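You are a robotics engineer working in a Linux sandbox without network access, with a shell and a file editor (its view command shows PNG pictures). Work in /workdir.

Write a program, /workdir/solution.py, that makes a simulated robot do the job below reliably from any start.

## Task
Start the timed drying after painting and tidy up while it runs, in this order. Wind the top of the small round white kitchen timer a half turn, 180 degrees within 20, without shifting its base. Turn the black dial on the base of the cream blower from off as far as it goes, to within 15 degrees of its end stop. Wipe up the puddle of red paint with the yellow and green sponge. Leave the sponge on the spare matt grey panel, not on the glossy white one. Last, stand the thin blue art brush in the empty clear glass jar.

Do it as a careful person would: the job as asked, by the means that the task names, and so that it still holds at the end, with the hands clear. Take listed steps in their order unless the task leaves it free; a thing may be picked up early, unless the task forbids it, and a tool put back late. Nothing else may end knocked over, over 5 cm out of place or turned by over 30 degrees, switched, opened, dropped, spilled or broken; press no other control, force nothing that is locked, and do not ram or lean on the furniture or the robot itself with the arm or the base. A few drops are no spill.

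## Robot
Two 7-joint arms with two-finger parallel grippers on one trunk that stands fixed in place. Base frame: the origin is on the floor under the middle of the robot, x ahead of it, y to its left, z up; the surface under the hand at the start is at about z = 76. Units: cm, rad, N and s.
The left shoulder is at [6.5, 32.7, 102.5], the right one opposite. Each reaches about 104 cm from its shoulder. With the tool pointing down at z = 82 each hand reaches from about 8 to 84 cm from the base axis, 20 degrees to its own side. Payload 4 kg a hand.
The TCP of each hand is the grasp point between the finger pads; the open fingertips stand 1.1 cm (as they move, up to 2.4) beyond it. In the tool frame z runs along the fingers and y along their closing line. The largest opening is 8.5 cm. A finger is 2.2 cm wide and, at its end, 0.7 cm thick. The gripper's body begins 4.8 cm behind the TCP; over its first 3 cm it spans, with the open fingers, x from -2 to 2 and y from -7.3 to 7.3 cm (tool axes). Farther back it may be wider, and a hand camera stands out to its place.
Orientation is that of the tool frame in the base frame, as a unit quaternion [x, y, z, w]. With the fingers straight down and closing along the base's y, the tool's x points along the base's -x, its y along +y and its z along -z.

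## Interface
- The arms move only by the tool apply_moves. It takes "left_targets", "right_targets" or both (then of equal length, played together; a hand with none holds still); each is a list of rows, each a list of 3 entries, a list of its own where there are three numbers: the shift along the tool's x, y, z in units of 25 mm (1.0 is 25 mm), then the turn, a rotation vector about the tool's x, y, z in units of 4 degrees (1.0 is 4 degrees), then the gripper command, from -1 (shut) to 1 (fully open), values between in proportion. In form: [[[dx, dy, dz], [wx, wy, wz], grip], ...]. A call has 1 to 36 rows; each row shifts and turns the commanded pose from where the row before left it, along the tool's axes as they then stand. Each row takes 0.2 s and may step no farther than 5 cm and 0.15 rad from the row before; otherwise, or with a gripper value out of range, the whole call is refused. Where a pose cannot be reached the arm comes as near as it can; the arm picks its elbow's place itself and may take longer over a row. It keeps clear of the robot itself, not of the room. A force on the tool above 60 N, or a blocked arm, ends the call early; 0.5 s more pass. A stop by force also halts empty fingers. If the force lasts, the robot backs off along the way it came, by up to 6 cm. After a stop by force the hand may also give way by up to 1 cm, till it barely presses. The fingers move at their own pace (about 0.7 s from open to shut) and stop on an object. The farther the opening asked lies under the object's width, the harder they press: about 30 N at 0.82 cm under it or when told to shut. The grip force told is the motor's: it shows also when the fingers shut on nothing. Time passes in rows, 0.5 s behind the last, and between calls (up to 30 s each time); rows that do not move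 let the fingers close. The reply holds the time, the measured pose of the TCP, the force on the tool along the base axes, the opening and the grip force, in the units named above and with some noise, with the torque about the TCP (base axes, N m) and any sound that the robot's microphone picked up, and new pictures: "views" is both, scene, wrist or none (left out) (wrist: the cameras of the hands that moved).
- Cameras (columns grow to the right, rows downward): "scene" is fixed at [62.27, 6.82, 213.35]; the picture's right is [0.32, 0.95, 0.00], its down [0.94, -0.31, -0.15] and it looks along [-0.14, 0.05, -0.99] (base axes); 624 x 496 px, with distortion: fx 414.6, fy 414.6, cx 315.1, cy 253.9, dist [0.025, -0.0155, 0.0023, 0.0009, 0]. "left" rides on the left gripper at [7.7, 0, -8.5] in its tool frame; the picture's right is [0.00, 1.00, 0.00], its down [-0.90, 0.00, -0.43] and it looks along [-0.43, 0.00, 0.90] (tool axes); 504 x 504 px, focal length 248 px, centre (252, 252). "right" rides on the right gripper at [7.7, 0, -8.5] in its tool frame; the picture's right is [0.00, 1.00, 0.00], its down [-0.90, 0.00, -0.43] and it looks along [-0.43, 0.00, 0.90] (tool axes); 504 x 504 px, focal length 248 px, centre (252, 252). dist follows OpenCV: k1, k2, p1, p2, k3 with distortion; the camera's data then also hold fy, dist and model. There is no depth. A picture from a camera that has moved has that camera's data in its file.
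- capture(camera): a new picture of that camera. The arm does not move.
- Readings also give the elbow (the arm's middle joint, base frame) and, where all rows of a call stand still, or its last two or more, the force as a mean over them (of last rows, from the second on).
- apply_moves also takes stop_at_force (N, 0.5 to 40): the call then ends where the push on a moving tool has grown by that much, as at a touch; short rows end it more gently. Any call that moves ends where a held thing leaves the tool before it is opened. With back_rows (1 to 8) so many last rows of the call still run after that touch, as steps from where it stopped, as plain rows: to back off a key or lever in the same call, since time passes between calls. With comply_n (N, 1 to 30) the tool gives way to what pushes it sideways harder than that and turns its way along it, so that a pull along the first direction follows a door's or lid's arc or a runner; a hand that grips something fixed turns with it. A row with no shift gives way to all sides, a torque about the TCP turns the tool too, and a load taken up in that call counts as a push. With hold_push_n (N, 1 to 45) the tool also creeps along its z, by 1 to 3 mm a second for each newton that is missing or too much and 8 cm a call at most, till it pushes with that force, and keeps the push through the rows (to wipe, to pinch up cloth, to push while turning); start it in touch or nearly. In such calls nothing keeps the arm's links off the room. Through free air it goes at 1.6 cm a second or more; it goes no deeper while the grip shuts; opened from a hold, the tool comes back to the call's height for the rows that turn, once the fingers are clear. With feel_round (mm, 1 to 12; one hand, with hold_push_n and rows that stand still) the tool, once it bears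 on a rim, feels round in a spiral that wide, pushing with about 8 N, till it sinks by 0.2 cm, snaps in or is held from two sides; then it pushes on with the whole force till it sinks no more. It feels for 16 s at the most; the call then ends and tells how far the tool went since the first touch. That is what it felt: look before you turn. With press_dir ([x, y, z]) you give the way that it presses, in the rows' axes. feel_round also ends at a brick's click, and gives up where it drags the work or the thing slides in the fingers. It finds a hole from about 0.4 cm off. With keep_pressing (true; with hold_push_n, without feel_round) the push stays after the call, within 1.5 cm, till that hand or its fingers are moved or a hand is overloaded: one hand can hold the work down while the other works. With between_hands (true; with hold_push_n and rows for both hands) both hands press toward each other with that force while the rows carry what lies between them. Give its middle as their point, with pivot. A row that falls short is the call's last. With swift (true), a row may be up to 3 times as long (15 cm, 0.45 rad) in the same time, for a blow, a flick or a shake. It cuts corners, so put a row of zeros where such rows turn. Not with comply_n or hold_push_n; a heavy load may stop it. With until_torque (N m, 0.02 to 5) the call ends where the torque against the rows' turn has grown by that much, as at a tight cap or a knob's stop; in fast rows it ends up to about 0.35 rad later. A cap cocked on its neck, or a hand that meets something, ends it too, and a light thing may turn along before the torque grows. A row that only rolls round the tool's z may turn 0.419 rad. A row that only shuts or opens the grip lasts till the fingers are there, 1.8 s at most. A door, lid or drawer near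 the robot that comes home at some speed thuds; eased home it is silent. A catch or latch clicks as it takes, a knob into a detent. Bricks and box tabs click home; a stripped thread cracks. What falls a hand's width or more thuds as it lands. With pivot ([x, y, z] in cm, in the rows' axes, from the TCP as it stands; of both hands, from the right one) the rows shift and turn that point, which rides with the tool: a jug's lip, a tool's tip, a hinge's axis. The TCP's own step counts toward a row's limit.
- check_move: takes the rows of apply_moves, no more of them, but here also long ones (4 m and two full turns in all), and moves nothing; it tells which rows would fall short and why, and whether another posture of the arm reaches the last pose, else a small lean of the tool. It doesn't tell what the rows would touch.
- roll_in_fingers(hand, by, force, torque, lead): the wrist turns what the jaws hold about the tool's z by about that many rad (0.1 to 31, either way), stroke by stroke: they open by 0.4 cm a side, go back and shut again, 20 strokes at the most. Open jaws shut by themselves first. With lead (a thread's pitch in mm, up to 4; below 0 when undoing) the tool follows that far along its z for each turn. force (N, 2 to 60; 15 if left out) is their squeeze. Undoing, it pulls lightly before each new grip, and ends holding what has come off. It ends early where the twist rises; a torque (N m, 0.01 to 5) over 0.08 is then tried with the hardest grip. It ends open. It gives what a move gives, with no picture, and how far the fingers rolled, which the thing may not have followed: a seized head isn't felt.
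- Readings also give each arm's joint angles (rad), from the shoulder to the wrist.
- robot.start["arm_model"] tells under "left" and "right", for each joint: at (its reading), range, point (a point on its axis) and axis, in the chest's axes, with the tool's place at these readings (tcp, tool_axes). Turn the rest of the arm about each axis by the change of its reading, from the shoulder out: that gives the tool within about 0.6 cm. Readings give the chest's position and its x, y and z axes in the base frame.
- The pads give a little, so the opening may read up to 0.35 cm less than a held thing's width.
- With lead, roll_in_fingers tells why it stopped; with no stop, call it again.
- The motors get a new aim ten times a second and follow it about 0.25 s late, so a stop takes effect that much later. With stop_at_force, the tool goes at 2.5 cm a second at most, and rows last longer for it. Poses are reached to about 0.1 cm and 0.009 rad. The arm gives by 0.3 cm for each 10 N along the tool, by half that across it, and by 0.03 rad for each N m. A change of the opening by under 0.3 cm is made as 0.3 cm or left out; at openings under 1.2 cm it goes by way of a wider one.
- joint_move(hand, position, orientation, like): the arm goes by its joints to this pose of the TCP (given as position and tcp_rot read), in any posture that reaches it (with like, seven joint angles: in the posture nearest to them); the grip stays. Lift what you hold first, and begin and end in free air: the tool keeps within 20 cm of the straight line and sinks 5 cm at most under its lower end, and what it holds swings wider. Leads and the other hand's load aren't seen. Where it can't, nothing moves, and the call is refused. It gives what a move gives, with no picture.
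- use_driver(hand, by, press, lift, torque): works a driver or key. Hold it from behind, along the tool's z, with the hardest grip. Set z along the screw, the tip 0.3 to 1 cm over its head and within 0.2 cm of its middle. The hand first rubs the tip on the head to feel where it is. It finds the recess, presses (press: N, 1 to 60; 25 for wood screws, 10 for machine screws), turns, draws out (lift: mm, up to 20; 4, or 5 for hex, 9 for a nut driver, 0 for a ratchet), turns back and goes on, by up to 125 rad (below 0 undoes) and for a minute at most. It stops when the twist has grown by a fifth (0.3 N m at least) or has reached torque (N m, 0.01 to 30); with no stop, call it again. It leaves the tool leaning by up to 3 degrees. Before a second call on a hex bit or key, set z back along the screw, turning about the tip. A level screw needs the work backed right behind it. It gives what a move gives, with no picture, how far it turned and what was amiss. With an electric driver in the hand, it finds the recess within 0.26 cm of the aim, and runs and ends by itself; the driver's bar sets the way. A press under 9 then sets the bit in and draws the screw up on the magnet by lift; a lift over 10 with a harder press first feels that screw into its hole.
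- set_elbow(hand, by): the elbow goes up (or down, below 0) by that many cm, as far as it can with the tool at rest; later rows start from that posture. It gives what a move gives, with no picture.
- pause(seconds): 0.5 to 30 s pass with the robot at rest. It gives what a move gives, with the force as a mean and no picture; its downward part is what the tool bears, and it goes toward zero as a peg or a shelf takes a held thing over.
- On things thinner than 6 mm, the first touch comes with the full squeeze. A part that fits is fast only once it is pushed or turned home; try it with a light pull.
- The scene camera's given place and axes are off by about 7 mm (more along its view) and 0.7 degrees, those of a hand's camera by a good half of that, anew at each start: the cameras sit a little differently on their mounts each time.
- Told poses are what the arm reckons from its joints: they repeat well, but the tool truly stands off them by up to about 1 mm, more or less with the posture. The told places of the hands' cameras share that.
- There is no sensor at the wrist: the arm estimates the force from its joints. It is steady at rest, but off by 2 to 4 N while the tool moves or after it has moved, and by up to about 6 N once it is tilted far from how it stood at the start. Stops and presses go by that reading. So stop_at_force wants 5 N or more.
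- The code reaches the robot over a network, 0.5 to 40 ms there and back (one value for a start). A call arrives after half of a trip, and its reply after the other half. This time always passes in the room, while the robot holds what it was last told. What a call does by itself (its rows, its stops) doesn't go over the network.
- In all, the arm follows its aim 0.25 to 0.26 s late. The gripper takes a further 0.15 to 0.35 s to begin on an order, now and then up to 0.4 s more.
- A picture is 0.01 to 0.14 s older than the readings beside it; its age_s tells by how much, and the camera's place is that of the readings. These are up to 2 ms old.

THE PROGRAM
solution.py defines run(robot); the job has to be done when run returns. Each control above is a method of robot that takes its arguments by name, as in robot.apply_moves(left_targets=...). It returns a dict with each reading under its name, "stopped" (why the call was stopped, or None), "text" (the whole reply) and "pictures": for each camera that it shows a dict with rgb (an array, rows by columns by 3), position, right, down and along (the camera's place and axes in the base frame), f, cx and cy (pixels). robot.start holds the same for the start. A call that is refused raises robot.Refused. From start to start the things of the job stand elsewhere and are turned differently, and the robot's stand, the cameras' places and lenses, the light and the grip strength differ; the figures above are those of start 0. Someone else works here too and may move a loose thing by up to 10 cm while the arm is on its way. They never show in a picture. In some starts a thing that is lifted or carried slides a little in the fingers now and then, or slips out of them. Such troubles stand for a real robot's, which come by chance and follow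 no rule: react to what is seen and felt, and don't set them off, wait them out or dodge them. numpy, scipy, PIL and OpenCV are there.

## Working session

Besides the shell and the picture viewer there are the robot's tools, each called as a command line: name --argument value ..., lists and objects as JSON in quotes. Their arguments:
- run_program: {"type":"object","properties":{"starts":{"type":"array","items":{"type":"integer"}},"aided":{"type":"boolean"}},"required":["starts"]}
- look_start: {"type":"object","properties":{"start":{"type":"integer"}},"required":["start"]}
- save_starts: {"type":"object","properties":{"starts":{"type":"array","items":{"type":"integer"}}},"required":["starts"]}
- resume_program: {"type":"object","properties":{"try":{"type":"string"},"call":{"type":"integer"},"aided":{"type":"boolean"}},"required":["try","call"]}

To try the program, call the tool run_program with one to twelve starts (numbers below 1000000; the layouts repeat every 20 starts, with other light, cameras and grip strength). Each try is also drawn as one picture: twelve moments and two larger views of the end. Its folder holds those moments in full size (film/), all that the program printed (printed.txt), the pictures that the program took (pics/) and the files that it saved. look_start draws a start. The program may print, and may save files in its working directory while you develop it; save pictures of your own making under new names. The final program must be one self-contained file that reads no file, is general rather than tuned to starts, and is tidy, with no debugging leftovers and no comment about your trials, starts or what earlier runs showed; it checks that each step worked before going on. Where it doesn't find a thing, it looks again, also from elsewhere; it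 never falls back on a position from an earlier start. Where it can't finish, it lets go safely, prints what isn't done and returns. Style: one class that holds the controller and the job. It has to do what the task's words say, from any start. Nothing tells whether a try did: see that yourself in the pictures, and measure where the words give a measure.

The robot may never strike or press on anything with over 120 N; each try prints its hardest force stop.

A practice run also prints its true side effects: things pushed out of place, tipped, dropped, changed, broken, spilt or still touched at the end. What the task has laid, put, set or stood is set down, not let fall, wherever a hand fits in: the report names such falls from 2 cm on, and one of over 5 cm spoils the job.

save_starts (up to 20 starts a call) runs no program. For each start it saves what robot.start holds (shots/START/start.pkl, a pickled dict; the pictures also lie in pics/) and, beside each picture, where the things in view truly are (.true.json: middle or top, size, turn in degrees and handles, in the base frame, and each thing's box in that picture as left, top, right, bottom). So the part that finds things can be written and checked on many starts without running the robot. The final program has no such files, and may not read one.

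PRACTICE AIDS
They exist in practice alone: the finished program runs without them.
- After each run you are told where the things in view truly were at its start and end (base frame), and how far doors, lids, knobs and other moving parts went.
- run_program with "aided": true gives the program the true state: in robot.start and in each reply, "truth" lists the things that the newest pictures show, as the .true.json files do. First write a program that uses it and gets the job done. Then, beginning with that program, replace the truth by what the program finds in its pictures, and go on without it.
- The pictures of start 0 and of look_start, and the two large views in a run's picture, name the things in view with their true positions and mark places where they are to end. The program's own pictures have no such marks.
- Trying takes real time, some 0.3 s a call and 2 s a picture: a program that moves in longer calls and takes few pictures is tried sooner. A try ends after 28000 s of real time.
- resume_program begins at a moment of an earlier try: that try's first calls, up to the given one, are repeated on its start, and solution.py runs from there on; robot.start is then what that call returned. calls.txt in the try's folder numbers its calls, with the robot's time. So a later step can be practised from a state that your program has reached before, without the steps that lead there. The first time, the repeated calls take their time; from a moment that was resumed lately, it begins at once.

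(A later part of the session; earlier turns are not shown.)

```bash
cd /workdir; L=runs/009_start1/log.txt; grep -E "CAL|^END" $L; sed -n '/STEP turn/,/PRINT stand_brush: it/p' $L | sed 's/  */ /g; s/{.dial.: [0-9.]*, //; s/{.base.*//' | cut -c1-170 | grep -v "LOOK.*[tf] *$" | head -150
```

```text
  CAL right [ 0.36 -0.02  0.8 ] 0.25595975
  CAL right [ 0.36 -0.02  0.81] 0.2597832
  CAL right [0.37 0.01 0.8 ] 0.26350287
  CAL right [0.37 0.01 0.8 ] 0.2629982
  CAL left [-0.01 -0.07 -0.74] 0.28444633
  CAL left [-0.01 -0.07 -0.74] 0.2791329
  CAL left [-0.01 -0.07 -0.74] 0.2802438
  CAL left [-0.01 -0.07 -0.74] 0.28387585
END survey True 74.5 cpu 12.8 wound 0.0 dialled 0.0
END wind_timer True 126.8 cpu 0.2 wound 193.0 dialled 0.0
END turn_dial True 169.8 cpu 2.5 wound 193.0 dialled 82.0
END wipe_puddle True 203.0 cpu 0.5 wound 193.0 dialled 82.0
END put_sponge_away True 216.0 cpu 0.2 wound 193.0 dialled 82.0
END stand_brush False 479.3 cpu 6.1 wound 193.0 dialled 82.0
STEP turn_dial 126.8
 t=132.4 l n=13 p=[81.28 12.34 89.59] h=-6.8 t=55.6 F=[-0.2, 1.4, 3.1] Tz=-0.08 w=8.51 g=0.1 
 t=133.8 l n=1 p=[81.29 12.33 89.69] h=-6.8 t=55.6 F=[-0.2, 0.5, 3.5] Tz=0.03 w=4.44 g=0.0 
 LOOK v19 left 'blower dial': -0.0, 'blower fan': -0.0} 
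 SPOT dial v19 [91.91 11.1 ] s=0.84 h=10 err [0.11 0.2 ]
 t=135.4 l n=5 p=[88.21 11.6 84.86] h=-6.4 t=56.1 F=[0.6, 3.0, 3.7] Tz=-0.21 w=4.44 g=0.0 
 LOOK v20 left 'blower dial': -0.0, 'blower fan': -0.0} 
 SPOT dial v20 [91.92 11.08] s=0.86 h=10 err [0.12 0.18]
 t=136.2 l n=1 p=[88.25 11.39 84.9 ] h=-6.4 t=56.1 F=[0.2, 3.0, 2.5] Tz=-0.22 w=4.44 g=0.0 
 t=138.8 l n=10 p=[91.95 11.13 82.5 ] h=-6.8 t=56.1 F=[-0.9, 1.5, 1.7] Tz=-0.22 w=4.44 g=0.0 {'stop_at_force': 6} 
 LOOK v21 left 'blower dial': -0.0, 'blower fan': -0.0} 
 SPOT dial v21 [91.93 11.03] s=0.60 h=12 err [0.13 0.13]
 t=139.8 l n=2 p=[91.92 11. 82.33] h=-6.4 t=56.0 F=[-0.5, 0.8, 2.9] Tz=-0.07 w=4.44 g=0.0 
 t=141.1 l n=1 p=[91.89 10.89 82.4 ] h=-6.4 t=56.0 F=[-1.4, -2.4, 3.1] Tz=0.08 w=2.77 g=40.2 
 t=143.8 l n=11 p=[91.8 10.8 82.42] h=-42.8 t=55.9 F=[-1.2, -1.6, 2.2] Tz=-0.11 w=2.77 g=41.2 {'until_torque': 0.25} 
 t=145.0 l n=1 p=[91.95 11.13 82.34] h=-42.3 t=56.1 F=[-0.3, 1.5, 3.0] Tz=0.01 w=4.44 g=0.1 
 t=148.1 l n=6 p=[91.89 11.1 82.24] h=-6.4 t=55.8 F=[1.2, 0.8, 4.2] Tz=-0.12 w=4.44 g=0.1 
 LOOK v22 left 'blower dial': 35.9, 'blower fan': 38480.8} 
 SPOT dial v22 [91.89 11.05] s=0.58 h=334 err [0.19 0.15]
 t=149.5 l n=1 p=[91.87 10.96 82.26] h=-6.6 t=55.8 F=[0.1, -1.8, 3.9] Tz=0.04 w=2.77 g=40.4 
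 t=152.2 l n=11 p=[91.75 10.99 82.33] h=-42.7 t=56.1 F=[0.2, -0.9, 3.6] Tz=-0.22 w=2.77 g=40.7 {'until_torque': 0.25} ['heard: click']
 t=154.1 l n=1 p=[92.01 11.18 82.54] h=-42.2 t=56.1 F=[-0.2, 2.2, 2.3] Tz=-0.22 w=4.44 g=0.1 
 t=157.1 l n=6 p=[91.99 11.17 82.42] h=-6.4 t=56.1 F=[0.0, 1.5, 5.1] Tz=-0.01 w=4.44 g=0.0 
 LOOK v23 left 'blower dial': 70.4, 'blower fan': 108756.1} 
 SPOT dial v23 [91.83 11.27] s=0.59 h=294 err [0.13 0.17]
 t=158.5 l n=1 p=[91.91 11.11 82.41] h=-6.4 t=56.1 F=[-0.2, 1.6, 4.4] Tz=-0.3 w=2.77 g=40.5 
 t=159.6 l n=11 p=[91.88 11.15 82.42] h=-10.7 t=55.9 F=[0.0, 0.7, 3.9] Tz=0.01 w=2.77 g=40.3 {'until_torque': 0.25} stopped in row 3 (left hand): the torque grew by the a
 t=161.4 l n=1 p=[91.96 11.09 82.54] h=-10.7 t=56.0 F=[1.3, 2.1, 3.4] Tz=-0.26 w=4.44 g=0.1 
 t=162.4 l n=2 p=[91.89 11. 82.37] h=-6.6 t=56.1 F=[0.8, 1.0, 3.8] Tz=-0.05 w=4.44 g=0.0 
 LOOK v24 left 'blower dial': 74.4, 'blower fan': 150173.6} 
 SPOT dial v24 [91.8 11.35] s=0.57 h=290 err [0.2 0.15]
 t=163.2 l n=1 p=[91.93 11.02 82.37] h=-6.6 t=56.0 F=[0.6, 0.9, 3.4] Tz=0.0 w=4.44 g=0.0 
 t=164.9 l n=6 p=[81.17 12.31 89.69] h=-6.6 t=56.1 F=[-0.4, 1.4, 2.2] Tz=-0.25 w=4.44 g=0.1 
 t=168.5 l n=15 p=[ 42.04 36.04 111.96] h=0.1 t=0.1 F=[0.4, -0.7, 2.1] Tz=0.1 w=4.44 g=0.1 
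 t=169.8 l n=1 p=[ 42.06 36.04 111.95] h=0.1 t=0.1 F=[0.5, -0.7, 2.1] Tz=0.1 w=8.47 g=0.1 
END turn_dial True 169.8 cpu 2.5 wound 193.0 dialled 82.0
STEP wipe_puddle 169.8
 t=173.2 r n=14 p=[36.12 10.39 99.98] h=0.1 t=8.0 F=[0.7, -2.2, -0.7] Tz=0.24 w=8.51 g=0.2 
 LOOK v25 right 'blower dial': 74.4} 
 SPOT puddle v25 [39.15 10.34] s=55.48 h=0 
 SPOT jar v25 None 
 t=175.2 r n=7 p=[36.65 -5.53 92.23] h=29.7 t=-0.2 F=[-1.0, -1.9, -0.8] Tz=0.2 w=8.51 g=0.1 
 t=175.9 r n=1 p=[36.66 -5.51 92.25] h=29.7 t=-0.1 F=[-0.9, -1.9, -0.7] Tz=0.19 w=8.51 g=0.0 
 LOOK v26 right 'blower dial': 74.4} 
 SPOT sponge v26 [36.54 -5.45] s=0.94 h=30 err [0.04 0.35]
 t=177.6 r n=5 p=[36.57 -5.41 83.68] h=30.2 t=-0.1 F=[1.0, -1.2, 0.7] Tz=0.13 w=8.51 g=0.0 
 LOOK v27 right 'blower dial': 74.4} 
 SPOT sponge v27 [36.52 -5.51] s=0.92 h=30 err [0.02 0.29]
 t=178.4 r n=1 p=[36.58 -5.58 83.67] h=30.2 t=-0.1 F=[0.6, -0.7, 0.2] Tz=0.11 w=8.51 g=0.1 
 t=181.0 r n=10 p=[36.5 -5.46 79.22] h=29.7 t=0.1 F=[-2.2, -1.3, -0.4] Tz=0.18 w=8.51 g=0.0 {'stop_at_force': 6} 
 LOOK v28 right 'blower dial': 74.4} 
 SPOT sponge v28 [36.58 -5.47] s=0.89 h=30 err [0.08 0.33]
 t=182.0 r n=2 p=[36.63 -5.45 79.22] h=30.1 t=-0.1 F=[-1.8, -1.2, -0.6] Tz=0.12 w=8.51 g=0.1 
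 t=183.5 r n=1 p=[36.62 -5.41 79.47] h=30.3 t=0.4 F=[-1.2, -2.2, 5.3] Tz=0.16 w=3.92 g=8.6 
 t=185.5 r n=3 p=[36.63 -5.44 82.62] h=30.0 t=0.0 F=[0.1, -2.2, -1.0] Tz=0.06 w=3.81 g=6.8 
 LOOK v29 right 'blower dial': 74.4} 
 t=187.5 r n=7 p=[38.58 5.32 82.72] h=0.1 t=-0.1 F=[-0.2, -1.8, -1.4] Tz=-0.08 w=3.81 g=6.6 
 LOOK v30 right 'blower dial': 74.4} 
 t=189.9 r n=3 p=[38.72 5.31 79.83] h=-0.2 t=0.1 F=[-0.1, -0.9, 3.3] Tz=0.21 w=4.0 g=6.9 
 t=191.4 r n=5 p=[38.74 5.42 79.18] h=-0.1 t=0.2 F=[-0.9, -1.7, 9.1] Tz=0.19 w=3.96 g=9.5 
 t=200.3 r n=39 p=[38.71 5.68 79.18] h=0.2 t=0.0 F=[-0.6, 4.7, 7.6] Tz=-0.01 w=3.92 g=8.4 
 t=201.4 r n=3 p=[38.8 5.65 82.92] h=0.0 t=-0.2 F=[-0.8, -1.2, -0.2] Tz=0.14 w=3.89 g=7.0 
 t=203.0 r n=5 p=[31.57 10.38 82.68] h=0.0 t=-0.2 F=[0.4, -2.7, -2.1] Tz=0.06 w=3.89 g=6.7 
 LOOK v31 right 'blower dial': 74.4} 
 PAINT 0
END wipe_puddle True 203.0 cpu 0.5 wound 193.0 dialled 82.0
STEP put_sponge_away 203.0
 t=207.1 r n=13 p=[ 26.81 -33.46 82.67] h=0.2 t=0.1 F=[0.3, -0.5, -0.1] Tz=0.18 w=3.89 g=5.9 
 LOOK v32 right 'blower dial': 74.4} 
 SPOT panel v32 [ 31.99 -33.52] s=0.46 h=132 err [-0.21 0.58]
 t=208.4 r n=3 p=[ 31.92 -33.55 82.65] h=-0.3 t=0.1 F=[0.5, -1.6, -0.6] Tz=0.17 w=3.89 g=6.6 
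 LOOK v33 right 'blower dial': 74.4} 
 t=210.3 r n=7 p=[ 31.89 -33.5 80.61] h=0.3 t=0.1 F=[-0.4, -2.6, 3.1] Tz=0.14 w=3.92 g=7.9 {'stop_at_force': 6} stopped in row 7 (right hand): the force on the tool chang
 t=211.6 r n=1 p=[ 31.94 -33.55 80.54] h=0.3 t=0.1 F=[0.6, -2.5, 0.4] Tz=0.18 w=8.51 g=0.1 
 t=213.8 r n=8 p=[ 31.85 -33.53 96.55] h=0.3 t=0.2 F=[1.1, -0.6, -1.0] Tz=0.14 w=8.51 g=0.1 
 LOOK v34 right 'blower dial': 74.4} 
 SPOT panel v34 [ 32.57 -33.49] s=0.58 h=134 err [0.37 0.61]
 SPOT sponge v34 [ 31.51 -33.16] s=0.90 h=0 err [-0.09 0.34]
 t=216.0 r n=8 p=[ 42.01 -36.06 112.02] h=-0.1 t=-0.0 F=[0.5, -2.3, 0.0] Tz=0.24 w=8.51 g=0.1 
END put_sponge_away True 216.0 cpu 0.2 wound 193.0 dialled 82.0
STEP stand_brush 216.0
 t=219.7 l n=15 p=[31.12 50.21 91.49] h=-92.0 t=8.1 F=[-0.5, -0.2, 1.5] Tz=0.19 w=8.47 g=0.0 
 t=221.2 l n=1 p=[31.12 50.2 91.5 ] h=-92.0 t=8.0 F=[-0.6, -0.3, 1.6] Tz=0.2 w=3.51 g=0.0 
 LOOK v35 left 'blower dial': 74.4} 
 SPOT brush v35 [30.86 50.53] s=1.32 h=-92 err [ 0.06 -0.07]
 t=222.8 l n=5 p=[30.78 48.62 82.98] h=-91.6 t=8.1 F=[-1.9, -0.4, 2.2] Tz=0.09 w=3.51 g=0.0 
 LOOK v36 left 'blower dial': 74.4} 
 SPOT brush v36 [30.83 50.59] s=1.40 h=-92 err [ 0.03 -0.01]
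 t=223.6 l n=1 p=[30.81 48.94 83. ] h=-91.5 t=7.7 F=[-1.6, -1.5, 0.5] Tz=0.05 w=3.51 g=0.1 
 t=226.4 l n=11 p=[30.79 48.05 78.6 ] h=-92.1 t=8.0 F=[1.3, -0.3, 2.0] Tz=0.12 w=3.51 g=0.1 {'stop_at_force': 6} 
 LOOK v37 left 'blower dial': 74.4} 
 SPOT brush v37 [30.8 50.61] s=1.18 h=-92 err [-0. 0.01]
 t=227.4 l n=2 p=[30.74 48.23 78.62] h=-92.1 t=8.0 F=[0.2, -0.4, 1.1] Tz=0.1 w=3.51 g=0.1 
 t=228.7 l n=1 p=[30.74 48.23 78.62] h=-91.6 t=8.1 F=[0.5, 0.9, 1.6] Tz=0.07 w=0.93 g=40.6 
 t=229.9 l n=3 p=[30.65 48.16 82.55] h=-92.0 t=7.9 F=[-0.1, -0.1, 0.3] Tz=0.04 w=0.93 g=41.1 
 t=234.2 l n=16 p=[ 41.47 33.9 102.99] h=-75.2 t=76.0 F=[0.1, 1.8, 5.3] Tz=0.17 w=0.93 g=40.7 
 t=241.3 r n=32 p=[ 24.99 21.38 103.93] h=-135.0 t=-19.8 F=[0.6, -2.1, -0.8] Tz=0.22 w=8.51 g=0.0 
 LOOK v38 right 'blower dial': 74.4} 
 SPOT jar v38 [40.15 35.7 ] s=0.47 h=0 err [-0.35 -0.6 ]
 WATCH (array([-13.46, -0. , 0.88]), array([0.99, 0. , 0.1 ])) ('err', array([ 0.02, -0.14, -0.09]))
 t=247.1 l n=8 p=[40.42 34.56 91.6 ] h=-74.6 t=73.8 F=[1.5, 1.4, 5.0] Tz=-0.13 w=0.93 g=40.6 {'stop_at_force': 8} 
 t=248.6 l n=5 p=[40.48 34.63 89.77] h=-75.1 t=73.7 F=[1.9, 1.4, 3.7] Tz=0.0 w=0.93 g=40.5 {'stop_at_force': 6} 
 LOOK v39 right 'blower dial': 74.4} 
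 SPOT jar v39 None 
 WATCH None 
 t=250.7 l n=7 p=[ 40.43 34.66 102.31] h=-75.0 t=74.1 F=[0.4, 2.7, 1.7] Tz=0.07 w=0.93 g=41.7 
 t=252.4 l n=2 p=[ 40.92 32.84 102.63] h=-75.1 t=73.7 F=[-1.5, 1.0, 2.2] Tz=0.25 w=0.93 g=41.4 
 t=253.5 r n=2 p=[ 24.66 20.11 103.99] h=-135.0 t=-19.9 F=[0.3, -1.4, -0.9] Tz=0.07 w=8.51 g=0.0 
 LOOK v40 right 'blower dial': 74.4} 
 SPOT jar v40 [40.15 35.7 ] s=0.42 h=0 err [-0.35 -0.6 ]
 WATCH (array([-13.45, -0. , 0.88]), array([0.99, 0. , 0.1 ])) ('err', array([ 0.07, -0.22, -0.04]))
 t=259.0 l n=8 p=[40.5 34.67 91.7 ] h=-75.1 t=73.7 F=[1.6, 1.6, 5.3] Tz=-0.03 w=0.93 g=41.2 {'stop_at_force': 8} 
 t=260.6 l n=5 p=[40.38 34.69 89.81] h=-75.2 t=74.0 F=[1.3, 1.9, 2.9] Tz=-0.03 w=0.93 g=40.9 {'stop_at_force': 6} 
 LOOK v41 right 'blower dial': 74.4} 
 SPOT jar v41 None 
 WATCH None 
 t=262.6 l n=7 p=[ 40.31 34.69 102.26] h=-75.1 t=73.9 F=[0.8, 1.8, 1.9] Tz=0.03 w=0.93 g=40.8 
 t=264.1 l n=2 p=[ 40.91 32.89 102.72] h=-74.6 t=74.0 F=[0.0, 3.2, 2.1] Tz=0.07 w=0.93 g=40.3 
 t=265.1 r n=2 p=[ 24.56 20.18 104.08] h=-135.0 t=-20.1 F=[-0.2, -1.3, -0.2] Tz=-0.01 w=8.51 g=0.1 
 LOOK v42 right 'blower dial': 74.4} 
 SPOT jar v42 [40.15 35.55] s=0.42 h=0 err [-0.35 -0.75]
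 WATCH (array([-13.45, 0. , 0.88]), array([0.99, 0. , 0.1 ])) ('err', array([ 0.07, -0.2 , -0.03]))
 t=270.7 l n=8 p=[40.45 34.5 91.66] h=-75.1 t=74.0 F=[1.1, 1.5, 3.9] Tz=0.0 w=0.93 g=40.7 {'stop_at_force': 8} 
 t=272.2 l n=5 p=[40.39 34.58 89.75] h=-75.1 t=74.0 F=[1.4, 2.4, 4.2] Tz=0.06 w=0.93 g=40.9 {'stop_at_force': 6} 
 LOOK v43 right 'blower dial': 74.4} 
 SPOT jar v43 None 
 WATCH None 
 t=274.2 l n=7 p=[ 40.41 34.56 102.22] h=-75.1 t=73.9 F=[1.4, 0.9, 1.3] Tz=-0.1 w=0.93 g=41.3 
PRINT stand_brush: the brush doesn't go into the jar
 t=275.2 r n=2 p=[ 24.56 20.18 104.07] h=-135.0 t=-20.1 F=[0.0, -1.2, -0.3] Tz=0.0 w=8.51 g=0.0 
 t=282.1 r n=32 p=[ 42.14 -35.99 112.33] h=0.2 t=0.2 F=[-1.0, -0.3, -1.0] Tz=0.07 w=8.51 g=0.0 
 t=283.1 l n=2 p=[ 40.47 34.59 103.58] h=-74.6 t=74.0 F=[0.8, 0.9, 1.5] Tz=0.0 w=0.93 g=39.9 
 t=286.8 l n=16 p=[30.63 48.12 82.53] h=-91.9 t=8.2 F=[0.7, 0.4, -0.6] Tz=0.1 w=0.93 g=40.9 
 t=289.3 l n=9 p=[30.72 48.23 78.59] h=-91.8 t=7.9 F=[-0.5, -0.6, 3.0] Tz=0.13 w=0.93 g=40.8 {'stop_at_force': 6} stopped in row 9 (left hand): the force on the tool chan
 t=290.4 l n=1 p=[30.73 48.23 78.6 ] h=-91.8 t=7.9 F=[-0.4, -0.6, 2.8] Tz=0.12 w=3.89 g=0.1 
 t=292.2 l n=6 p=[30.68 48.24 90.59] h=-91.9 t=7.8 F=[0.2, -0.7, 1.3] Tz=-0.01 w=3.89 g=0.1 
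 t=295.7 l n=15 p=[ 42.04 36.04 112.01] h=0.0 t=0.1 F=[-0.5, -0.1, 0.3] Tz=0.16 w=3.89 g=0.1 
 t=297.1 l n=1 p=[ 42.03 36.05 112.02] h=0.0 t=0.1 F=[-0.4, 0.0, 0.2] Tz=0.15 w=8.51 g=0.2 
 t=298.0 l n=2 p=[ 42.03 36.05 112.02] h=0.0 t=0.1 F=[-0.4, 0.0, 0.2] Tz=0.15 w=8.51 g=0.1 
 t=298.9 r n=2 p=[ 42. -35.99 112.01] h=0.2 t=-0.2 F=[0.9, -1.4, -2.0] Tz=0.16 w=8.51 g=0.0 
 t=299.9 l n=2 p=[ 42.05 35.91 112.02] h=0.0 t=0.1 F=[-0.7, 0.3, 0.5] Tz=0.08 w=8.51 g=0.0 
 LOOK v44 left 'blower dial': 74.4} 
 SPOT brush v44 [31.04 50.45] s=0.70 h=-93 err [0.24 0.35]
 t=301.1 l n=2 p=[ 41.95 35.99 111.96] h=0.0 t=-0.3 F=[0.0, 0.3, 1.4] Tz=0.11 w=8.51 g=0.1 
 t=304.7 l n=15 p=[31.02 49.9 91.46] h=-92.6 t=8.1 F=[-0.4, 1.0, 2.0] Tz=0.14 w=8.51 g=0.0 
 t=306.2 l n=1 p=[31.02 49.89 91.46] h=-92.6 t=8.1 F=[-0.4, 1.0, 2.1] Tz=0.13 w=3.51 g=0.0 
 LOOK v45 left 'blower dial': 74.4} 
 SPOT brush v45 [30.81 49.97] s=1.35 h=-92 err [ 0.01 -0.13]
 t=307.8 l n=5 p=[30.75 48.15 82.99] h=-92.6 t=7.8 F=[-1.0, 0.8, 2.6] Tz=0.26 w=3.51 g=0.0 
 LOOK v46 left 'blower dial': 74.4} 
```

```bash
cd /workdir && cat mk.sh && cat src/a_head.py src/b_move.py
```

```text
#!/bin/sh
cd /workdir
cat src/a_head.py src/b_move.py src/c_see.py src/d_job.py > final.py
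if [ "$1" = final ]; then cp final.py solution.py; else cat final.py src/z_dev.py > solution.py; fi
python -m py_compile solution.py && wc -l final.py
"""Wind the timer, turn the blower up, wipe the paint, put the sponge away, stand the brush in the jar.

Lengths are in cm and angles in degrees.  A tool pose is (position, heading, tilt): the hand
camera lies on the heading's side of the tool, and the fingers lean that way by the tilt.
"""
import cv2
import numpy as np
from scipy.spatial.transform import Rotation

HANDS = ("left", "right")
UP = np.array([0.0, 0.0, 1.0])
TABLE = 76.0
DECK_FRONT, DECK_TOP = 17.0, 90.0   # the robot's own deck, which the arms stand on
FULL_OPENING = 8.5
PAD_REACH = 2.4                     # shut fingertips beyond the TCP

TIMER_RADIUS, TIMER_HEIGHT = 3.1, 6.2
DIAL_RADIUS, DIAL_HEIGHT = 1.38, 6.0
DIAL_OFF = 50.0                     # the pointer at off, from the blower's front-to-back line
HEAD_FACE = (2.1, 4.4, 11.7)        # of the blower's head: behind the dial, left of it, over the table
HEAD_RADIUS, HEAD_PITCH = 6.5, 11.5
SPONGE_SIZE, SPONGE_HEIGHT = (9.0, 6.0), 3.2
PANEL_SIZE, PANEL_HEIGHT = (18.0, 14.0), 0.8
JAR_RADIUS, JAR_HEIGHT = 3.75, 9.5
BRUSH_LENGTH, HANDLE_LENGTH, FERRULE_END = 22.5, 16.5, 19.5

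TRAVEL_HEIGHT = 19.0                # of the TCP over the table
CARRY_GAP = 3.5                     # under the carried sponge
WINDING = 193.0                     # the base creeps a little, and the timer runs down during the job
DIAL_STROKE, DIAL_OPENING = 36.0, 4.4
BRUSH_GRIP = 14.0                   # from the handle's end
BRUSH_LEAN = 22.0
FOOT_OVER_JAR = (0.0, JAR_HEIGHT + 4.0)     # the brush's foot: out from the jar's axis, and over the table
FOOT_IN_JAR = (-1.8, 0.6)

# The score that a thing needs when it is sought all over the table.
SURE = {"timer": 0.72, "dial": 0.68, "puddle": 25.0, "sponge": 0.75, "panel": 0.64, "jar": 0.38, "brush": 0.7}


class Job:
    def __init__(self, robot):
        self.robot = robot
        self.state = dict(robot.start)
        self.arms = {hand: self.read_arm(hand) for hand in HANDS}
        self.grip = {hand: self.grip_command(self.opening(hand)) for hand in HANDS}
        self.at = {}            # each hand's last pose
        self.leaning = {}       # the commanded pose of a hand that presses on something
        self.taken_from = {}    # the pose at which a hand picked up what it holds
        self.known = {}         # where each thing was last seen
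        self.blower_head = None
        self.wound = self.dialled = 0.0
        self.table_tint = {}
        self.mounts = {hand: self.read_mount(hand) for hand in HANDS}
        self.mount_error = {hand: np.zeros(3) for hand in HANDS}

    # ------------------------------------------------------------------ geometry

    @staticmethod
    def direction(heading):
        return np.array([np.cos(np.radians(heading)), np.sin(np.radians(heading)), 0.0])

    @staticmethod
    def wrap(angle, period=360):
        return (angle + period / 2) % period - period / 2

    @staticmethod
    def level(point, height):
        """The point moved to this height over the table."""
        return np.array([point[0], point[1], TABLE + height])

    @staticmethod
    def apart(a, b):
        return float(np.hypot(a[0] - b[0], a[1] - b[1]))

    @staticmethod
    def tool_axes(heading, tilt):
        return Rotation.from_euler("ZY", [heading, -tilt], degrees=True).as_matrix() * [1, -1, -1]

    @staticmethod
    def other(hand):
        return HANDS[hand == "left"]

    def bearing(self, hand, point):
        """The heading from the shoulder to a point."""
        way = point - self.arms[hand]["points"][1]
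        return np.degrees(np.arctan2(way[1], way[0]))

    def read_arm(self, hand):
        model = self.state["arm_model"][hand]
        chest, origin = np.array(self.state["chest axes"], float), np.array(self.state["chest position"], float)
        axes = np.array(model["axis"]) @ chest
        return {"zero": np.array(model["at"]), "range": np.array(model["range"]).T,
                "points": np.array(model["point"]) @ chest + origin,
                "axes": axes / np.linalg.norm(axes, axis=1, keepdims=True),
                "tcp": np.array(model["tcp"]) @ chest + origin,
                "tool": Rotation.from_matrix((np.array(model["tool_axes"]) @ chest).T).as_matrix()}

    def read_mount(self, hand):
        """The tool's axes and place in its camera's axes, as told."""
        picture, (position, axes) = self.state["pictures"][hand], self.pose(hand)
        camera = np.array([picture["right"], picture["down"], picture["along"]])
        return camera @ axes, camera @ (position - picture["position"])

    def forward(self, hand, joints):
        """The tool's place and axes at these joint angles, and each joint's place and axis."""
        arm = self.arms[hand]
        turns = Rotation.from_rotvec(arm["axes"] * (joints - arm["zero"])[:, None]).as_matrix()
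        turn, shift, points, axes = np.eye(3), np.zeros(3), [], []
        for point, axis, own_turn in zip(arm["points"], arm["axes"], turns):
            points.append(turn @ point + shift)
            axes.append(turn @ axis)
            turn = turn @ own_turn
            shift = points[-1] - turn @ point
        return turn @ arm["tcp"] + shift, turn @ arm["tool"], np.array(points), np.array(axes)

    def posture(self, hand, position, heading, tilt):
        """Elbow-up joint angles for a pose, and their room to the limits in rad (below 0: out of reach)."""
        axes, (low, high) = self.tool_axes(heading, tilt), self.arms[hand]["range"]
        bearing = self.bearing(hand, position - 31 * axes[:, 2])
        side = 1 if hand == "left" else -1
        roll = self.wrap(heading - bearing) * np.cos(np.radians(tilt)) ** 2
        joints = np.array([-side * np.radians(bearing), 0.6, 0, 1.2, 0, 1.0, -side * np.radians(roll)])
        for step in range(50):
            tcp, tool, points, joint_axes = self.forward(hand, joints)
            error = np.r_[(position - tcp) / 30, Rotation.from_matrix(axes @ tool.T).as_rotvec()]
            if step > 20 and abs(error).max() < 1e-3:
                return joints, float(np.minimum(joints - low, high - joints).min())
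            jacobian = np.vstack([np.cross(joint_axes, tcp - points).T / 30, joint_axes.T])
            inverse = jacobian.T @ np.linalg.inv(jacobian @ jacobian.T + 1e-3 * np.eye(6))
            relax = -joints * [0, 0, 0.3, 0, 0.15, 0, 0.03] * (step < 20)
            change = inverse @ (error - jacobian @ relax) + relax
            joints = np.clip(joints + change / max(1, abs(change).max() / 0.3), low, high)
        return joints, -float(abs(error).max())

    def hand_balls(self, position, heading, tilt, opening):
        """The hand from the pads back to the wrist as balls: their middles and radii."""
        balls = [(0, 0, -8, 3.9), (0, 0, -14, 4.6), (0, 0, -22, 4.8), (0, 0, -31, 5.5),
                 (7.8, 0, -8.6, 2.7), (5.5, 0, -16.3, 3.2), (-4, 0, -10.3, 2.5)]
        for side in (1, -1):
            balls += [(0, side * (opening / 2 + 0.3), 1.1, 1.2), (0, side * (opening / 2 + 0.6), -0.8, 1.3),
                      (0, side * (opening / 2 + 1.4), -3.2, 1.6), (0, side * (opening / 4 + 3.6), -6.3, 2.0)]
        balls = np.array(balls)
        return balls[:, :3] @ self.tool_axes(heading, tilt).T + position, balls[:, 3]

    def clearance(self, position, heading, tilt, opening, but=None):
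        """How far the hand stays from the jar, the timer, the blower's head and the robot's own deck."""
        middles, radii = self.hand_balls(position, heading, tilt, opening)
        gaps = [(middles[:, 0] - DECK_FRONT, middles[:, 2] - DECK_TOP)]
        for name, radius, height in (("jar", JAR_RADIUS, JAR_HEIGHT), ("timer", TIMER_RADIUS, TIMER_HEIGHT)):
            if name in self.known and name != but:
                beside = np.linalg.norm((middles - self.known[name]["place"])[:, :2], axis=1) - radius
                gaps.append((beside, middles[:, 2] - TABLE - height))
        if self.blower_head:
            face, axis = self.blower_head
            depth = (middles - face) @ axis
            gaps.append((np.linalg.norm(middles - face - depth[:, None] * axis, axis=1) - HEAD_RADIUS, -depth))
        return min((np.hypot(beside.clip(0), above.clip(0)) - radii).min() for beside, above in gaps)

    def ease(self, hand, position, heading, tilt, opening, but=None):
        """How well a pose suits the arm: 1 with room to spare all round, 0 or less if it won't do."""
        return min(self.posture(hand, position, heading, tilt)[1] / 0.3,
                   self.clearance(position, heading, tilt, opening, but) / 1.5, 1)

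    # ------------------------------------------------------------------ moving

    def pose(self, hand):
        return (np.array(self.state[hand + "_position"], float),
                Rotation.from_quat(self.state[hand + "_tcp_rot"]).as_matrix())

    def opening(self, hand):
        return self.state[hand + "_gripper_width"]

    def force(self, hand):
        return np.array(self.state[hand + "_ft_force"], float)

    @staticmethod
    def grip_command(opening):
        return float(np.clip(2 * opening / FULL_OPENING - 1, -1, 1))

    def play(self, hand, rows, **options):
        """Send rows of (shift, turn) in the tool's axes; False if the call ended early."""
        rows = [[(shift / 2.5).tolist(), (np.degrees(turn) / 4).tolist(), self.grip[hand]] for shift, turn in rows]
        for first in range(0, len(rows), 36):
            self.state.update(self.robot.apply_moves(**{hand + "_targets": rows[first:first + 36]}, **options))
            if self.state["stopped"]:
                return False
        return True

    def fingers(self, hand, opening):
        self.grip[hand] = self.grip_command(opening)
        self.play(hand, [(np.zeros(3), np.zeros(3))])

    def move(self, hand, *poses, step=4.5, turn=8.0, pressing=False, rest=1, **options):
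        """Go through poses in straight lines; a bare position keeps the heading and tilt.

        While it presses, the arm gives, so the next move goes on from the commanded pose.
        """
        position, axes = self.leaning.pop(hand, None) or self.pose(hand)
        last, rows = np.r_[position, self.at[hand][1:]], []
        for pose in poses:
            goal = np.r_[pose[0], pose[1:]] if isinstance(pose, tuple) else np.r_[pose, last[3:]]
            count = max(np.linalg.norm((goal - last)[:3]) / step, np.linalg.norm((goal - last)[3:]) / turn)
            for point in np.linspace(last, goal, int(count) + 2)[1:]:
                twist = Rotation.from_matrix(axes.T @ self.tool_axes(*point[3:])).as_rotvec()
                parts = int(np.linalg.norm(twist) / 0.148) + 1
                for _ in range(parts):
                    rows.append((axes.T @ (point[:3] - position) / parts, twist / parts))
                    axes = axes @ Rotation.from_rotvec(twist / parts).as_matrix()
                position = point[:3]
            last = goal
        whole = self.play(hand, rows + [(np.zeros(3), np.zeros(3))] * rest, **options)
        if whole and pressing:
            self.leaning[hand] = position, axes
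        reached, tool = self.pose(hand)
        heading = last[3] + self.wrap(np.degrees(np.arctan2(tool[0, 1], -tool[1, 1])) - last[3])
        tilt = np.degrees(np.arctan2(tool[2, 0], -tool[2, 2]))
        there = pressing or (np.linalg.norm(reached - position) < 0.6
                             and np.hypot(heading - last[3], tilt - last[4]) < 4)
        self.at[hand] = (last[:3], *last[3:]) if whole and there else (reached, heading, tilt)
        return whole and there

    def swing(self, hand, position, heading, tilt):
        """Go by the joints into the elbow-up posture for a pose."""
        joints, _ = self.posture(hand, position, heading, tilt)
        orientation = Rotation.from_matrix(self.tool_axes(heading, tilt)).as_quat()
        self.state.update(self.robot.joint_move(hand=hand, position=position.tolist(),
                                                orientation=orientation.tolist(), like=joints.tolist()))
        self.leaning.pop(hand, None)
        self.at[hand] = position, heading, tilt
        self.check(np.linalg.norm(self.pose(hand)[0] - position) < 1.5, f"the {hand} arm did not get there")

    def unwound(self, hand, position, heading):
        """The same heading, counted the way round that the wrist can turn."""
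        bearing = self.bearing(hand, position)
        return bearing + self.wrap(heading - bearing)

    def travel(self, hand, position, heading, tilt, height=TRAVEL_HEIGHT):
        """Go to a pose in free air, over the top of what stands on the table."""
        start, old_heading, old_tilt = self.at[hand]
        goal = position, self.unwound(hand, position, heading), tilt
        poses = [goal]
        if self.apart(start, position) > 6 or abs(goal[1] - old_heading) > 30:
            poses = [self.level(start, max(height, start[2] - TABLE)),
                     (self.level(position, max(height, position[2] - TABLE)), *goal[1:]), goal]
        if not self.move(hand, *poses):
            self.check(not self.state["stopped"], f"the {hand} arm was stopped: {self.state['stopped']}")
            self.swing(hand, self.level(position, max(height + 4, position[2] - TABLE)), *goal[1:])
            self.check(self.move(hand, goal), f"the {hand} arm can't reach its goal")

    def home(self, hand):
        return np.array([42.0, 36.0 if hand == "left" else -36.0, TABLE + 36]), 0.0, 0.0

    def go_home(self, hand):
        self.travel(hand, *self.home(hand))
        if self.opening(hand) < FULL_OPENING - 0.3:
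            self.fingers(hand, FULL_OPENING)

    def feel_down(self, hand, position):
        """Go slowly to a place; True if something was touched on the way."""
        return not self.move(hand, position, step=0.5, stop_at_force=6)

    def lift(self, hand, by):
        return self.move(hand, self.pose(hand)[0] + by * UP, step=2.5)

    @staticmethod
    def check(condition, trouble):
        if not condition:
            raise RuntimeError(trouble)
```

```bash
cd /workdir && cat src/c_see.py
```

```text
    # ------------------------------------------------------------------ pictures

    def make_view(self, hand, picture):
        """A picture with its camera's place, its colours divided by the table's."""
        view = {"hand": hand, "position": np.array(picture["position"], float),
                "axes": np.array([picture["right"], picture["down"], picture["along"]], float),
                "focus": picture["f"], "centre": np.array([picture["cx"], picture["cy"]]) - 0.5,
                "rgb": cv2.GaussianBlur(picture["rgb"].astype(np.float32) + 3, (0, 0), 0.6)}
        view["rgb"] /= self.table_colour(view)
        return view

    def table_colour(self, view):
        """The commonest bright colour on the table's plane, kept near that camera's last one."""
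        patch, _ = self.rectify(view, [58, 0, TABLE], (36, 60), 0.5)
        colours = cv2.blur(patch, (3, 3))[cv2.erode(patch[..., 1], np.ones((3, 3))) > 60]
        if len(colours) < 50:
            return np.percentile(view["rgb"], 70, axis=(0, 1)).astype(np.float32)
        tints = np.log(colours[:, [0, 2]] / colours[:, [1]])
        tint = self.table_tint.get(view["hand"])
        if tint is None:
            counts, edges, _ = np.histogram2d(*tints.T, bins=50, range=[[-0.5, 0.5]] * 2)
            peak = np.unravel_index(cv2.blur(counts, (3, 3)).argmax(), counts.shape)
            tint = edges[list(peak)] + 0.01
        alike = np.linalg.norm(tints - tint, axis=1) < 0.06
        if alike.sum() < 50:
            return np.median(colours[:, 1]) * np.exp([tint[0], 0, tint[1]]).astype(np.float32)
        self.table_tint.setdefault(view["hand"], np.median(tints[alike], axis=0))
        return np.median(colours[alike], axis=0)

    def project(self, view, points):
        local = (points - view["position"]) @ view["axes"].T - self.mount_error[view["hand"]]
        pixels = local[..., :2] / np.maximum(local[..., 2:], 1e-3) * view["focus"] + view["centre"]
        return np.clip(pixels, -1e4, 1e4).astype(np.float32)

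    def rectify(self, view, middle, half, cell, axes=((1, 0, 0), (0, 1, 0))):
        """The view resampled on a plane (level unless axes are given), and each cell's place."""
        a, b = (np.arange(-round(h / cell), round(h / cell) + 1) * cell for h in np.broadcast_to(half, 2))
        points = np.array(middle) + a[:, None, None] * axes[0] + b[None, :, None] * axes[1]
        return cv2.remap(view["rgb"], self.project(view, points), None, cv2.INTER_LINEAR), points

    def calibrate(self, hand, views):
        """Find how the camera sits on its mount from the outline of the open fingertips.

        Returns how clearly both fingers stood out.
        """
        light = np.log(np.max([view["rgb"][..., 1] for view in views], axis=0).clip(0.1, 0.9))
        gap = self.opening(hand) / 2
        corners = np.array([[-1.1, gap, -1.6], [-1.1, gap, 1.0], [1.05, gap, 1.0],
                            [1.05, gap + 0.7, 1.0], [1.05, gap + 0.7, 0.5]])
        edges = np.stack([corners[:-1], corners[1:]], axis=1)
        turn, shift = self.mounts[hand]
        edges = np.concatenate([edges, edges[:, ::-1] * [1, -1, 1]]) @ turn.T + shift
        along = np.diff(edges[..., :2] / edges[..., 2:], axis=1)
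        outward = along[..., ::-1] * [1, -1] / np.linalg.norm(along, axis=2, keepdims=True)
        outward = np.repeat(outward, 8, axis=1).reshape(-1, 2)
        points = (edges[:, :1] + np.linspace(0.15, 0.85, 8)[:, None] * np.diff(edges, axis=1)).reshape(-1, 3)
        error = np.zeros(3)
        for step, count, blur in ((0.12, 13, 2.0), (0.04, 5, 1.0), (0.01, 5, 0.8)):
            errors = error + step * np.mgrid[(slice(-count, count + 1),) * 3].reshape(3, -1).T
            moved = points - errors[:, None]
            pixels = moved[..., :2] / moved[..., 2:] * views[0]["focus"] + views[0]["centre"]
            soft = cv2.GaussianBlur(light, (0, 0), blur)
            outer, inner = (cv2.remap(soft, np.float32(pixels + reach * outward), None, cv2.INTER_LINEAR)
                            for reach in (blur, -blur))
            contrast = (outer - inner).reshape(len(errors), 2, -1).mean(axis=2).clip(0).prod(axis=1)
            error = errors[contrast.argmax()]
        self.mount_error[hand] = error
        return np.sqrt(contrast.max())

    @staticmethod
    def ramp(values, zero, one):
        return np.clip((values - zero) / (one - zero), 0, 1)

    def colours(self, patch):
        """How much each cell looks like each material, from 0 to 1."""
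        red, green, blue = np.moveaxis(patch + 0.02, -1, 0)
        warm, cool, ramp = np.log(red / green), np.log(blue / green), self.ramp
        pale = ramp(warm - cool, 0.05, 0.15) * ramp(warm - cool, 0.42, 0.32) * ramp(green, 0.42, 0.55)
        return {"light": green,
                "table": ramp(np.hypot(warm, cool), 0.12, 0.06) * ramp(green, 0.45, 0.6),
                "pale": pale,
                "grey": pale * ramp(green, 1.3, 1.15) * ramp(green, 0.6, 0.75),
                "dark": ramp(green, 0.65, 0.45),
                "green": ramp(warm, 0.0, -0.2) * ramp(cool, -0.12, -0.3),
                "red": ramp(warm, 0.3, 0.6) * ramp(cool, -0.12, -0.04) * ramp(red, 0.35, 0.5),
                "blue": ramp(cool, 0.08, 0.3) * ramp(warm, -0.45, -0.3) * ramp(cool + warm, 0.02, 0.15),
                "brown": ramp(warm - cool, 0.25, 0.7)}

    def match(self, view, middle, half, evidence, outline, turns=(0,)):
        """Fit a shape to the evidence on a level plane, coarsely and then finely.

        The outline is a radius or a rectangle's size.  Returns its place, heading and score.
        """
        size = np.max(outline) * (2 if np.isscalar(outline) else 1)
        for cell in (size / 24, size / 70):
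            border = max(0.2 * size, 1.3)
            reach = 0.62 * size + border
            patch, points = self.rectify(view, middle, np.add(half, reach), cell)
            field, found = evidence(self.colours(patch)).astype(np.float32), []
            count = int(reach / cell)
            a, b = np.mgrid[-count:count + 1, -count:count + 1] * cell
            for turn in turns:
                if np.isscalar(outline):
                    beyond = np.hypot(a, b) - outline
                else:
                    x, y, _ = self.direction(turn)
                    beyond = np.maximum(abs(a * x + b * y) - outline[0] / 2, abs(b * x - a * y) - outline[1] / 2)
                inside = self.ramp(beyond, cell, -cell)
                around = self.ramp(beyond, border + cell, border - cell) - inside
                scores = cv2.filter2D(field, -1, (inside / inside.sum() - around / around.sum()) / 2)
                scores = scores[count:-count, count:-count]
                found.append((scores.max(), turn, scores))
            score, heading, scores = max(found, key=lambda entry: entry[0])
            places = points[count:-count, count:-count]
            middle = places[np.unravel_index(scores.argmax(), scores.shape)]
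            half = 2.5 * cell
            turns = heading + np.arange(-7.5, 8, 1.5) if len(turns) > 1 else turns
        weights = np.maximum(scores - score + 0.02, 0)
        return {"place": np.tensordot(weights, places, 2) / weights.sum(), "heading": heading, "score": score}

    def see_timer(self, view, near, half):
        return self.match(view, self.level(near, TIMER_HEIGHT - 0.8), half,
                          lambda seen: 2 * seen["pale"] - 1, TIMER_RADIUS - 0.1)

    def see_dial(self, view, near, half):
        """A dark disc on the pale base; its heading is that of the white pointer."""
        def evidence(seen):
            dark = cv2.morphologyEx(seen["dark"], cv2.MORPH_CLOSE, np.ones((7, 7)))
            return dark - seen["pale"] * (1 - dark)

        found = self.match(view, self.level(near, DIAL_HEIGHT - 0.7), half, evidence, DIAL_RADIUS + 0.05)
        headings = np.arange(0, 360, 2)
        spokes = np.linspace(0.45, 1.1, 8)[:, None] * np.array([self.direction(h) for h in headings])[:, None]
        pixels = self.project(view, found["place"] + 0.7 * UP + spokes)
        light = cv2.remap(view["rgb"], pixels, None, cv2.INTER_LINEAR).mean(axis=(1, 2))
        found["heading"] = headings[sum(np.roll(light, k) for k in range(-3, 4)).argmax()]
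        return found

    def see_sponge(self, view, near, half):
        return self.match(view, self.level(near, SPONGE_HEIGHT - 0.3), half,
                          lambda seen: 2 * seen["green"] - 1, SPONGE_SIZE, range(0, 180, 12))

    def see_panel(self, view, near, half):
        return self.match(view, self.level(near, PANEL_HEIGHT), half,
                          lambda seen: seen["grey"] - seen["table"], PANEL_SIZE, range(0, 180, 12))

    def see_jar(self, view, near, half):
        """The glass shows by its rim: a thin dark ring with lighter ground on both sides."""
        cell, count = 0.15, 34
        patch, points = self.rectify(view, self.level(near, JAR_HEIGHT), np.add(half, count * cell), cell)
        light = np.log(patch[..., 1] + 0.05)
        lines = self.ramp(cv2.morphologyEx(light, cv2.MORPH_BLACKHAT, np.ones((9, 9))), 0.08, 0.35)
        off = abs(np.hypot(*np.mgrid[-count:count + 1, -count:count + 1]) * cell - JAR_RADIUS + 0.15)
        ring, beside = self.ramp(off, 0.25, 0.05), (off > 0.55) & (off < 1.3)
        scores = cv2.filter2D(lines, -1, ring / ring.sum() - 1.5 * beside / beside.sum())[count:-count, count:-count]
        best = np.unravel_index(scores.argmax(), scores.shape)
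        return {"place": points[count:-count, count:-count][best], "score": scores[best]}

    def see_brush(self, view, near, half, axes=None):
        """The brush on the table, or in the plane of the given axes: its foot, and the way to its tip."""
        cell = 0.12
        if axes is None:
            near, axes = self.level(near, 0.5), np.eye(3)[:2]
        patch, points = self.rectify(view, near, half, cell, axes)
        blue = self.colours(cv2.blur(patch, (2, 2), anchor=(0, 0)))["blue"]
        count, labels, stats, _ = cv2.connectedComponentsWithStats(np.uint8(blue > 0.4))
        found = []
        for label in np.flatnonzero(stats[1:, cv2.CC_STAT_AREA] * cell ** 2 > 1.5) + 1:
            cells = points[labels == label]
            middle = cells.mean(axis=0)
            variances, ways = np.linalg.eigh(np.cov(cells.T))
            if variances[2] > 1.5 ** 2 and variances[1] < 0.45 ** 2:
                found += [self.fit_brush(view, middle, way, np.cross(way, np.cross(*axes)))
                          for way in (ways[:, 2], -ways[:, 2])]
        return max(found, key=lambda brush: brush["score"], default=None)

    def fit_brush(self, view, middle, way, across):
        """Slide the brush's colours along a line: blue handle, bare ferrule, brown bristles."""
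        cell = 0.1
        patch, points = self.rectify(view, middle, (24, 0.3), cell, (way, across))
        seen = self.colours(patch)
        blue, brown = seen["blue"].max(axis=1), seen["brown"].max(axis=1)
        at = np.arange(-2, BRUSH_LENGTH + 1, cell)
        handle, bristles = (at > 0) & (at < HANDLE_LENGTH), (at > FERRULE_END) & (at < BRUSH_LENGTH)
        ferrule = (at > HANDLE_LENGTH) & (at < FERRULE_END)
        scores = (np.correlate(blue, (handle * 1.0 - ~handle) / handle.sum())
                  + np.correlate(brown, (bristles * 0.5 - ferrule * 0.25) / bristles.sum()))
        foot = points[scores.argmax(), 3] - at[0] * way
        return {"place": foot + way * BRUSH_LENGTH / 2, "foot": foot, "way": way, "score": scores.max(),
                "heading": np.degrees(np.arctan2(way[1], way[0]))}

    def see_puddle(self, view, near, half):
        """The largest patch of wet red paint on the table, as its outline; a glare may lie in it."""
        cell = 0.2
        patch, points = self.rectify(view, self.level(near, 0), half, cell)
        seen = self.colours(patch)
        red = cv2.morphologyEx(np.uint8(seen["red"] > 0.4), cv2.MORPH_CLOSE, np.ones((5, 5)))
        found = []
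        for contour in cv2.findContours(red, cv2.RETR_EXTERNAL, cv2.CHAIN_APPROX_SIMPLE)[0]:
            hull = cv2.convexHull(contour)
            area = cv2.contourArea(hull) * cell ** 2
            if area > 4:
                inside = cv2.fillConvexPoly(np.zeros_like(red), hull, 1)
                around = cv2.dilate(inside, np.ones((17, 17))) > cv2.dilate(inside, np.ones((7, 7)))
                if seen["table"][around].mean() > 0.55:
                    outline = points[hull[:, 0, 1], hull[:, 0, 0]]
                    found.append({"place": points[inside > 0].mean(axis=0), "outline": outline, "score": area})
        return max(found, key=lambda puddle: puddle["score"], default=None)
```

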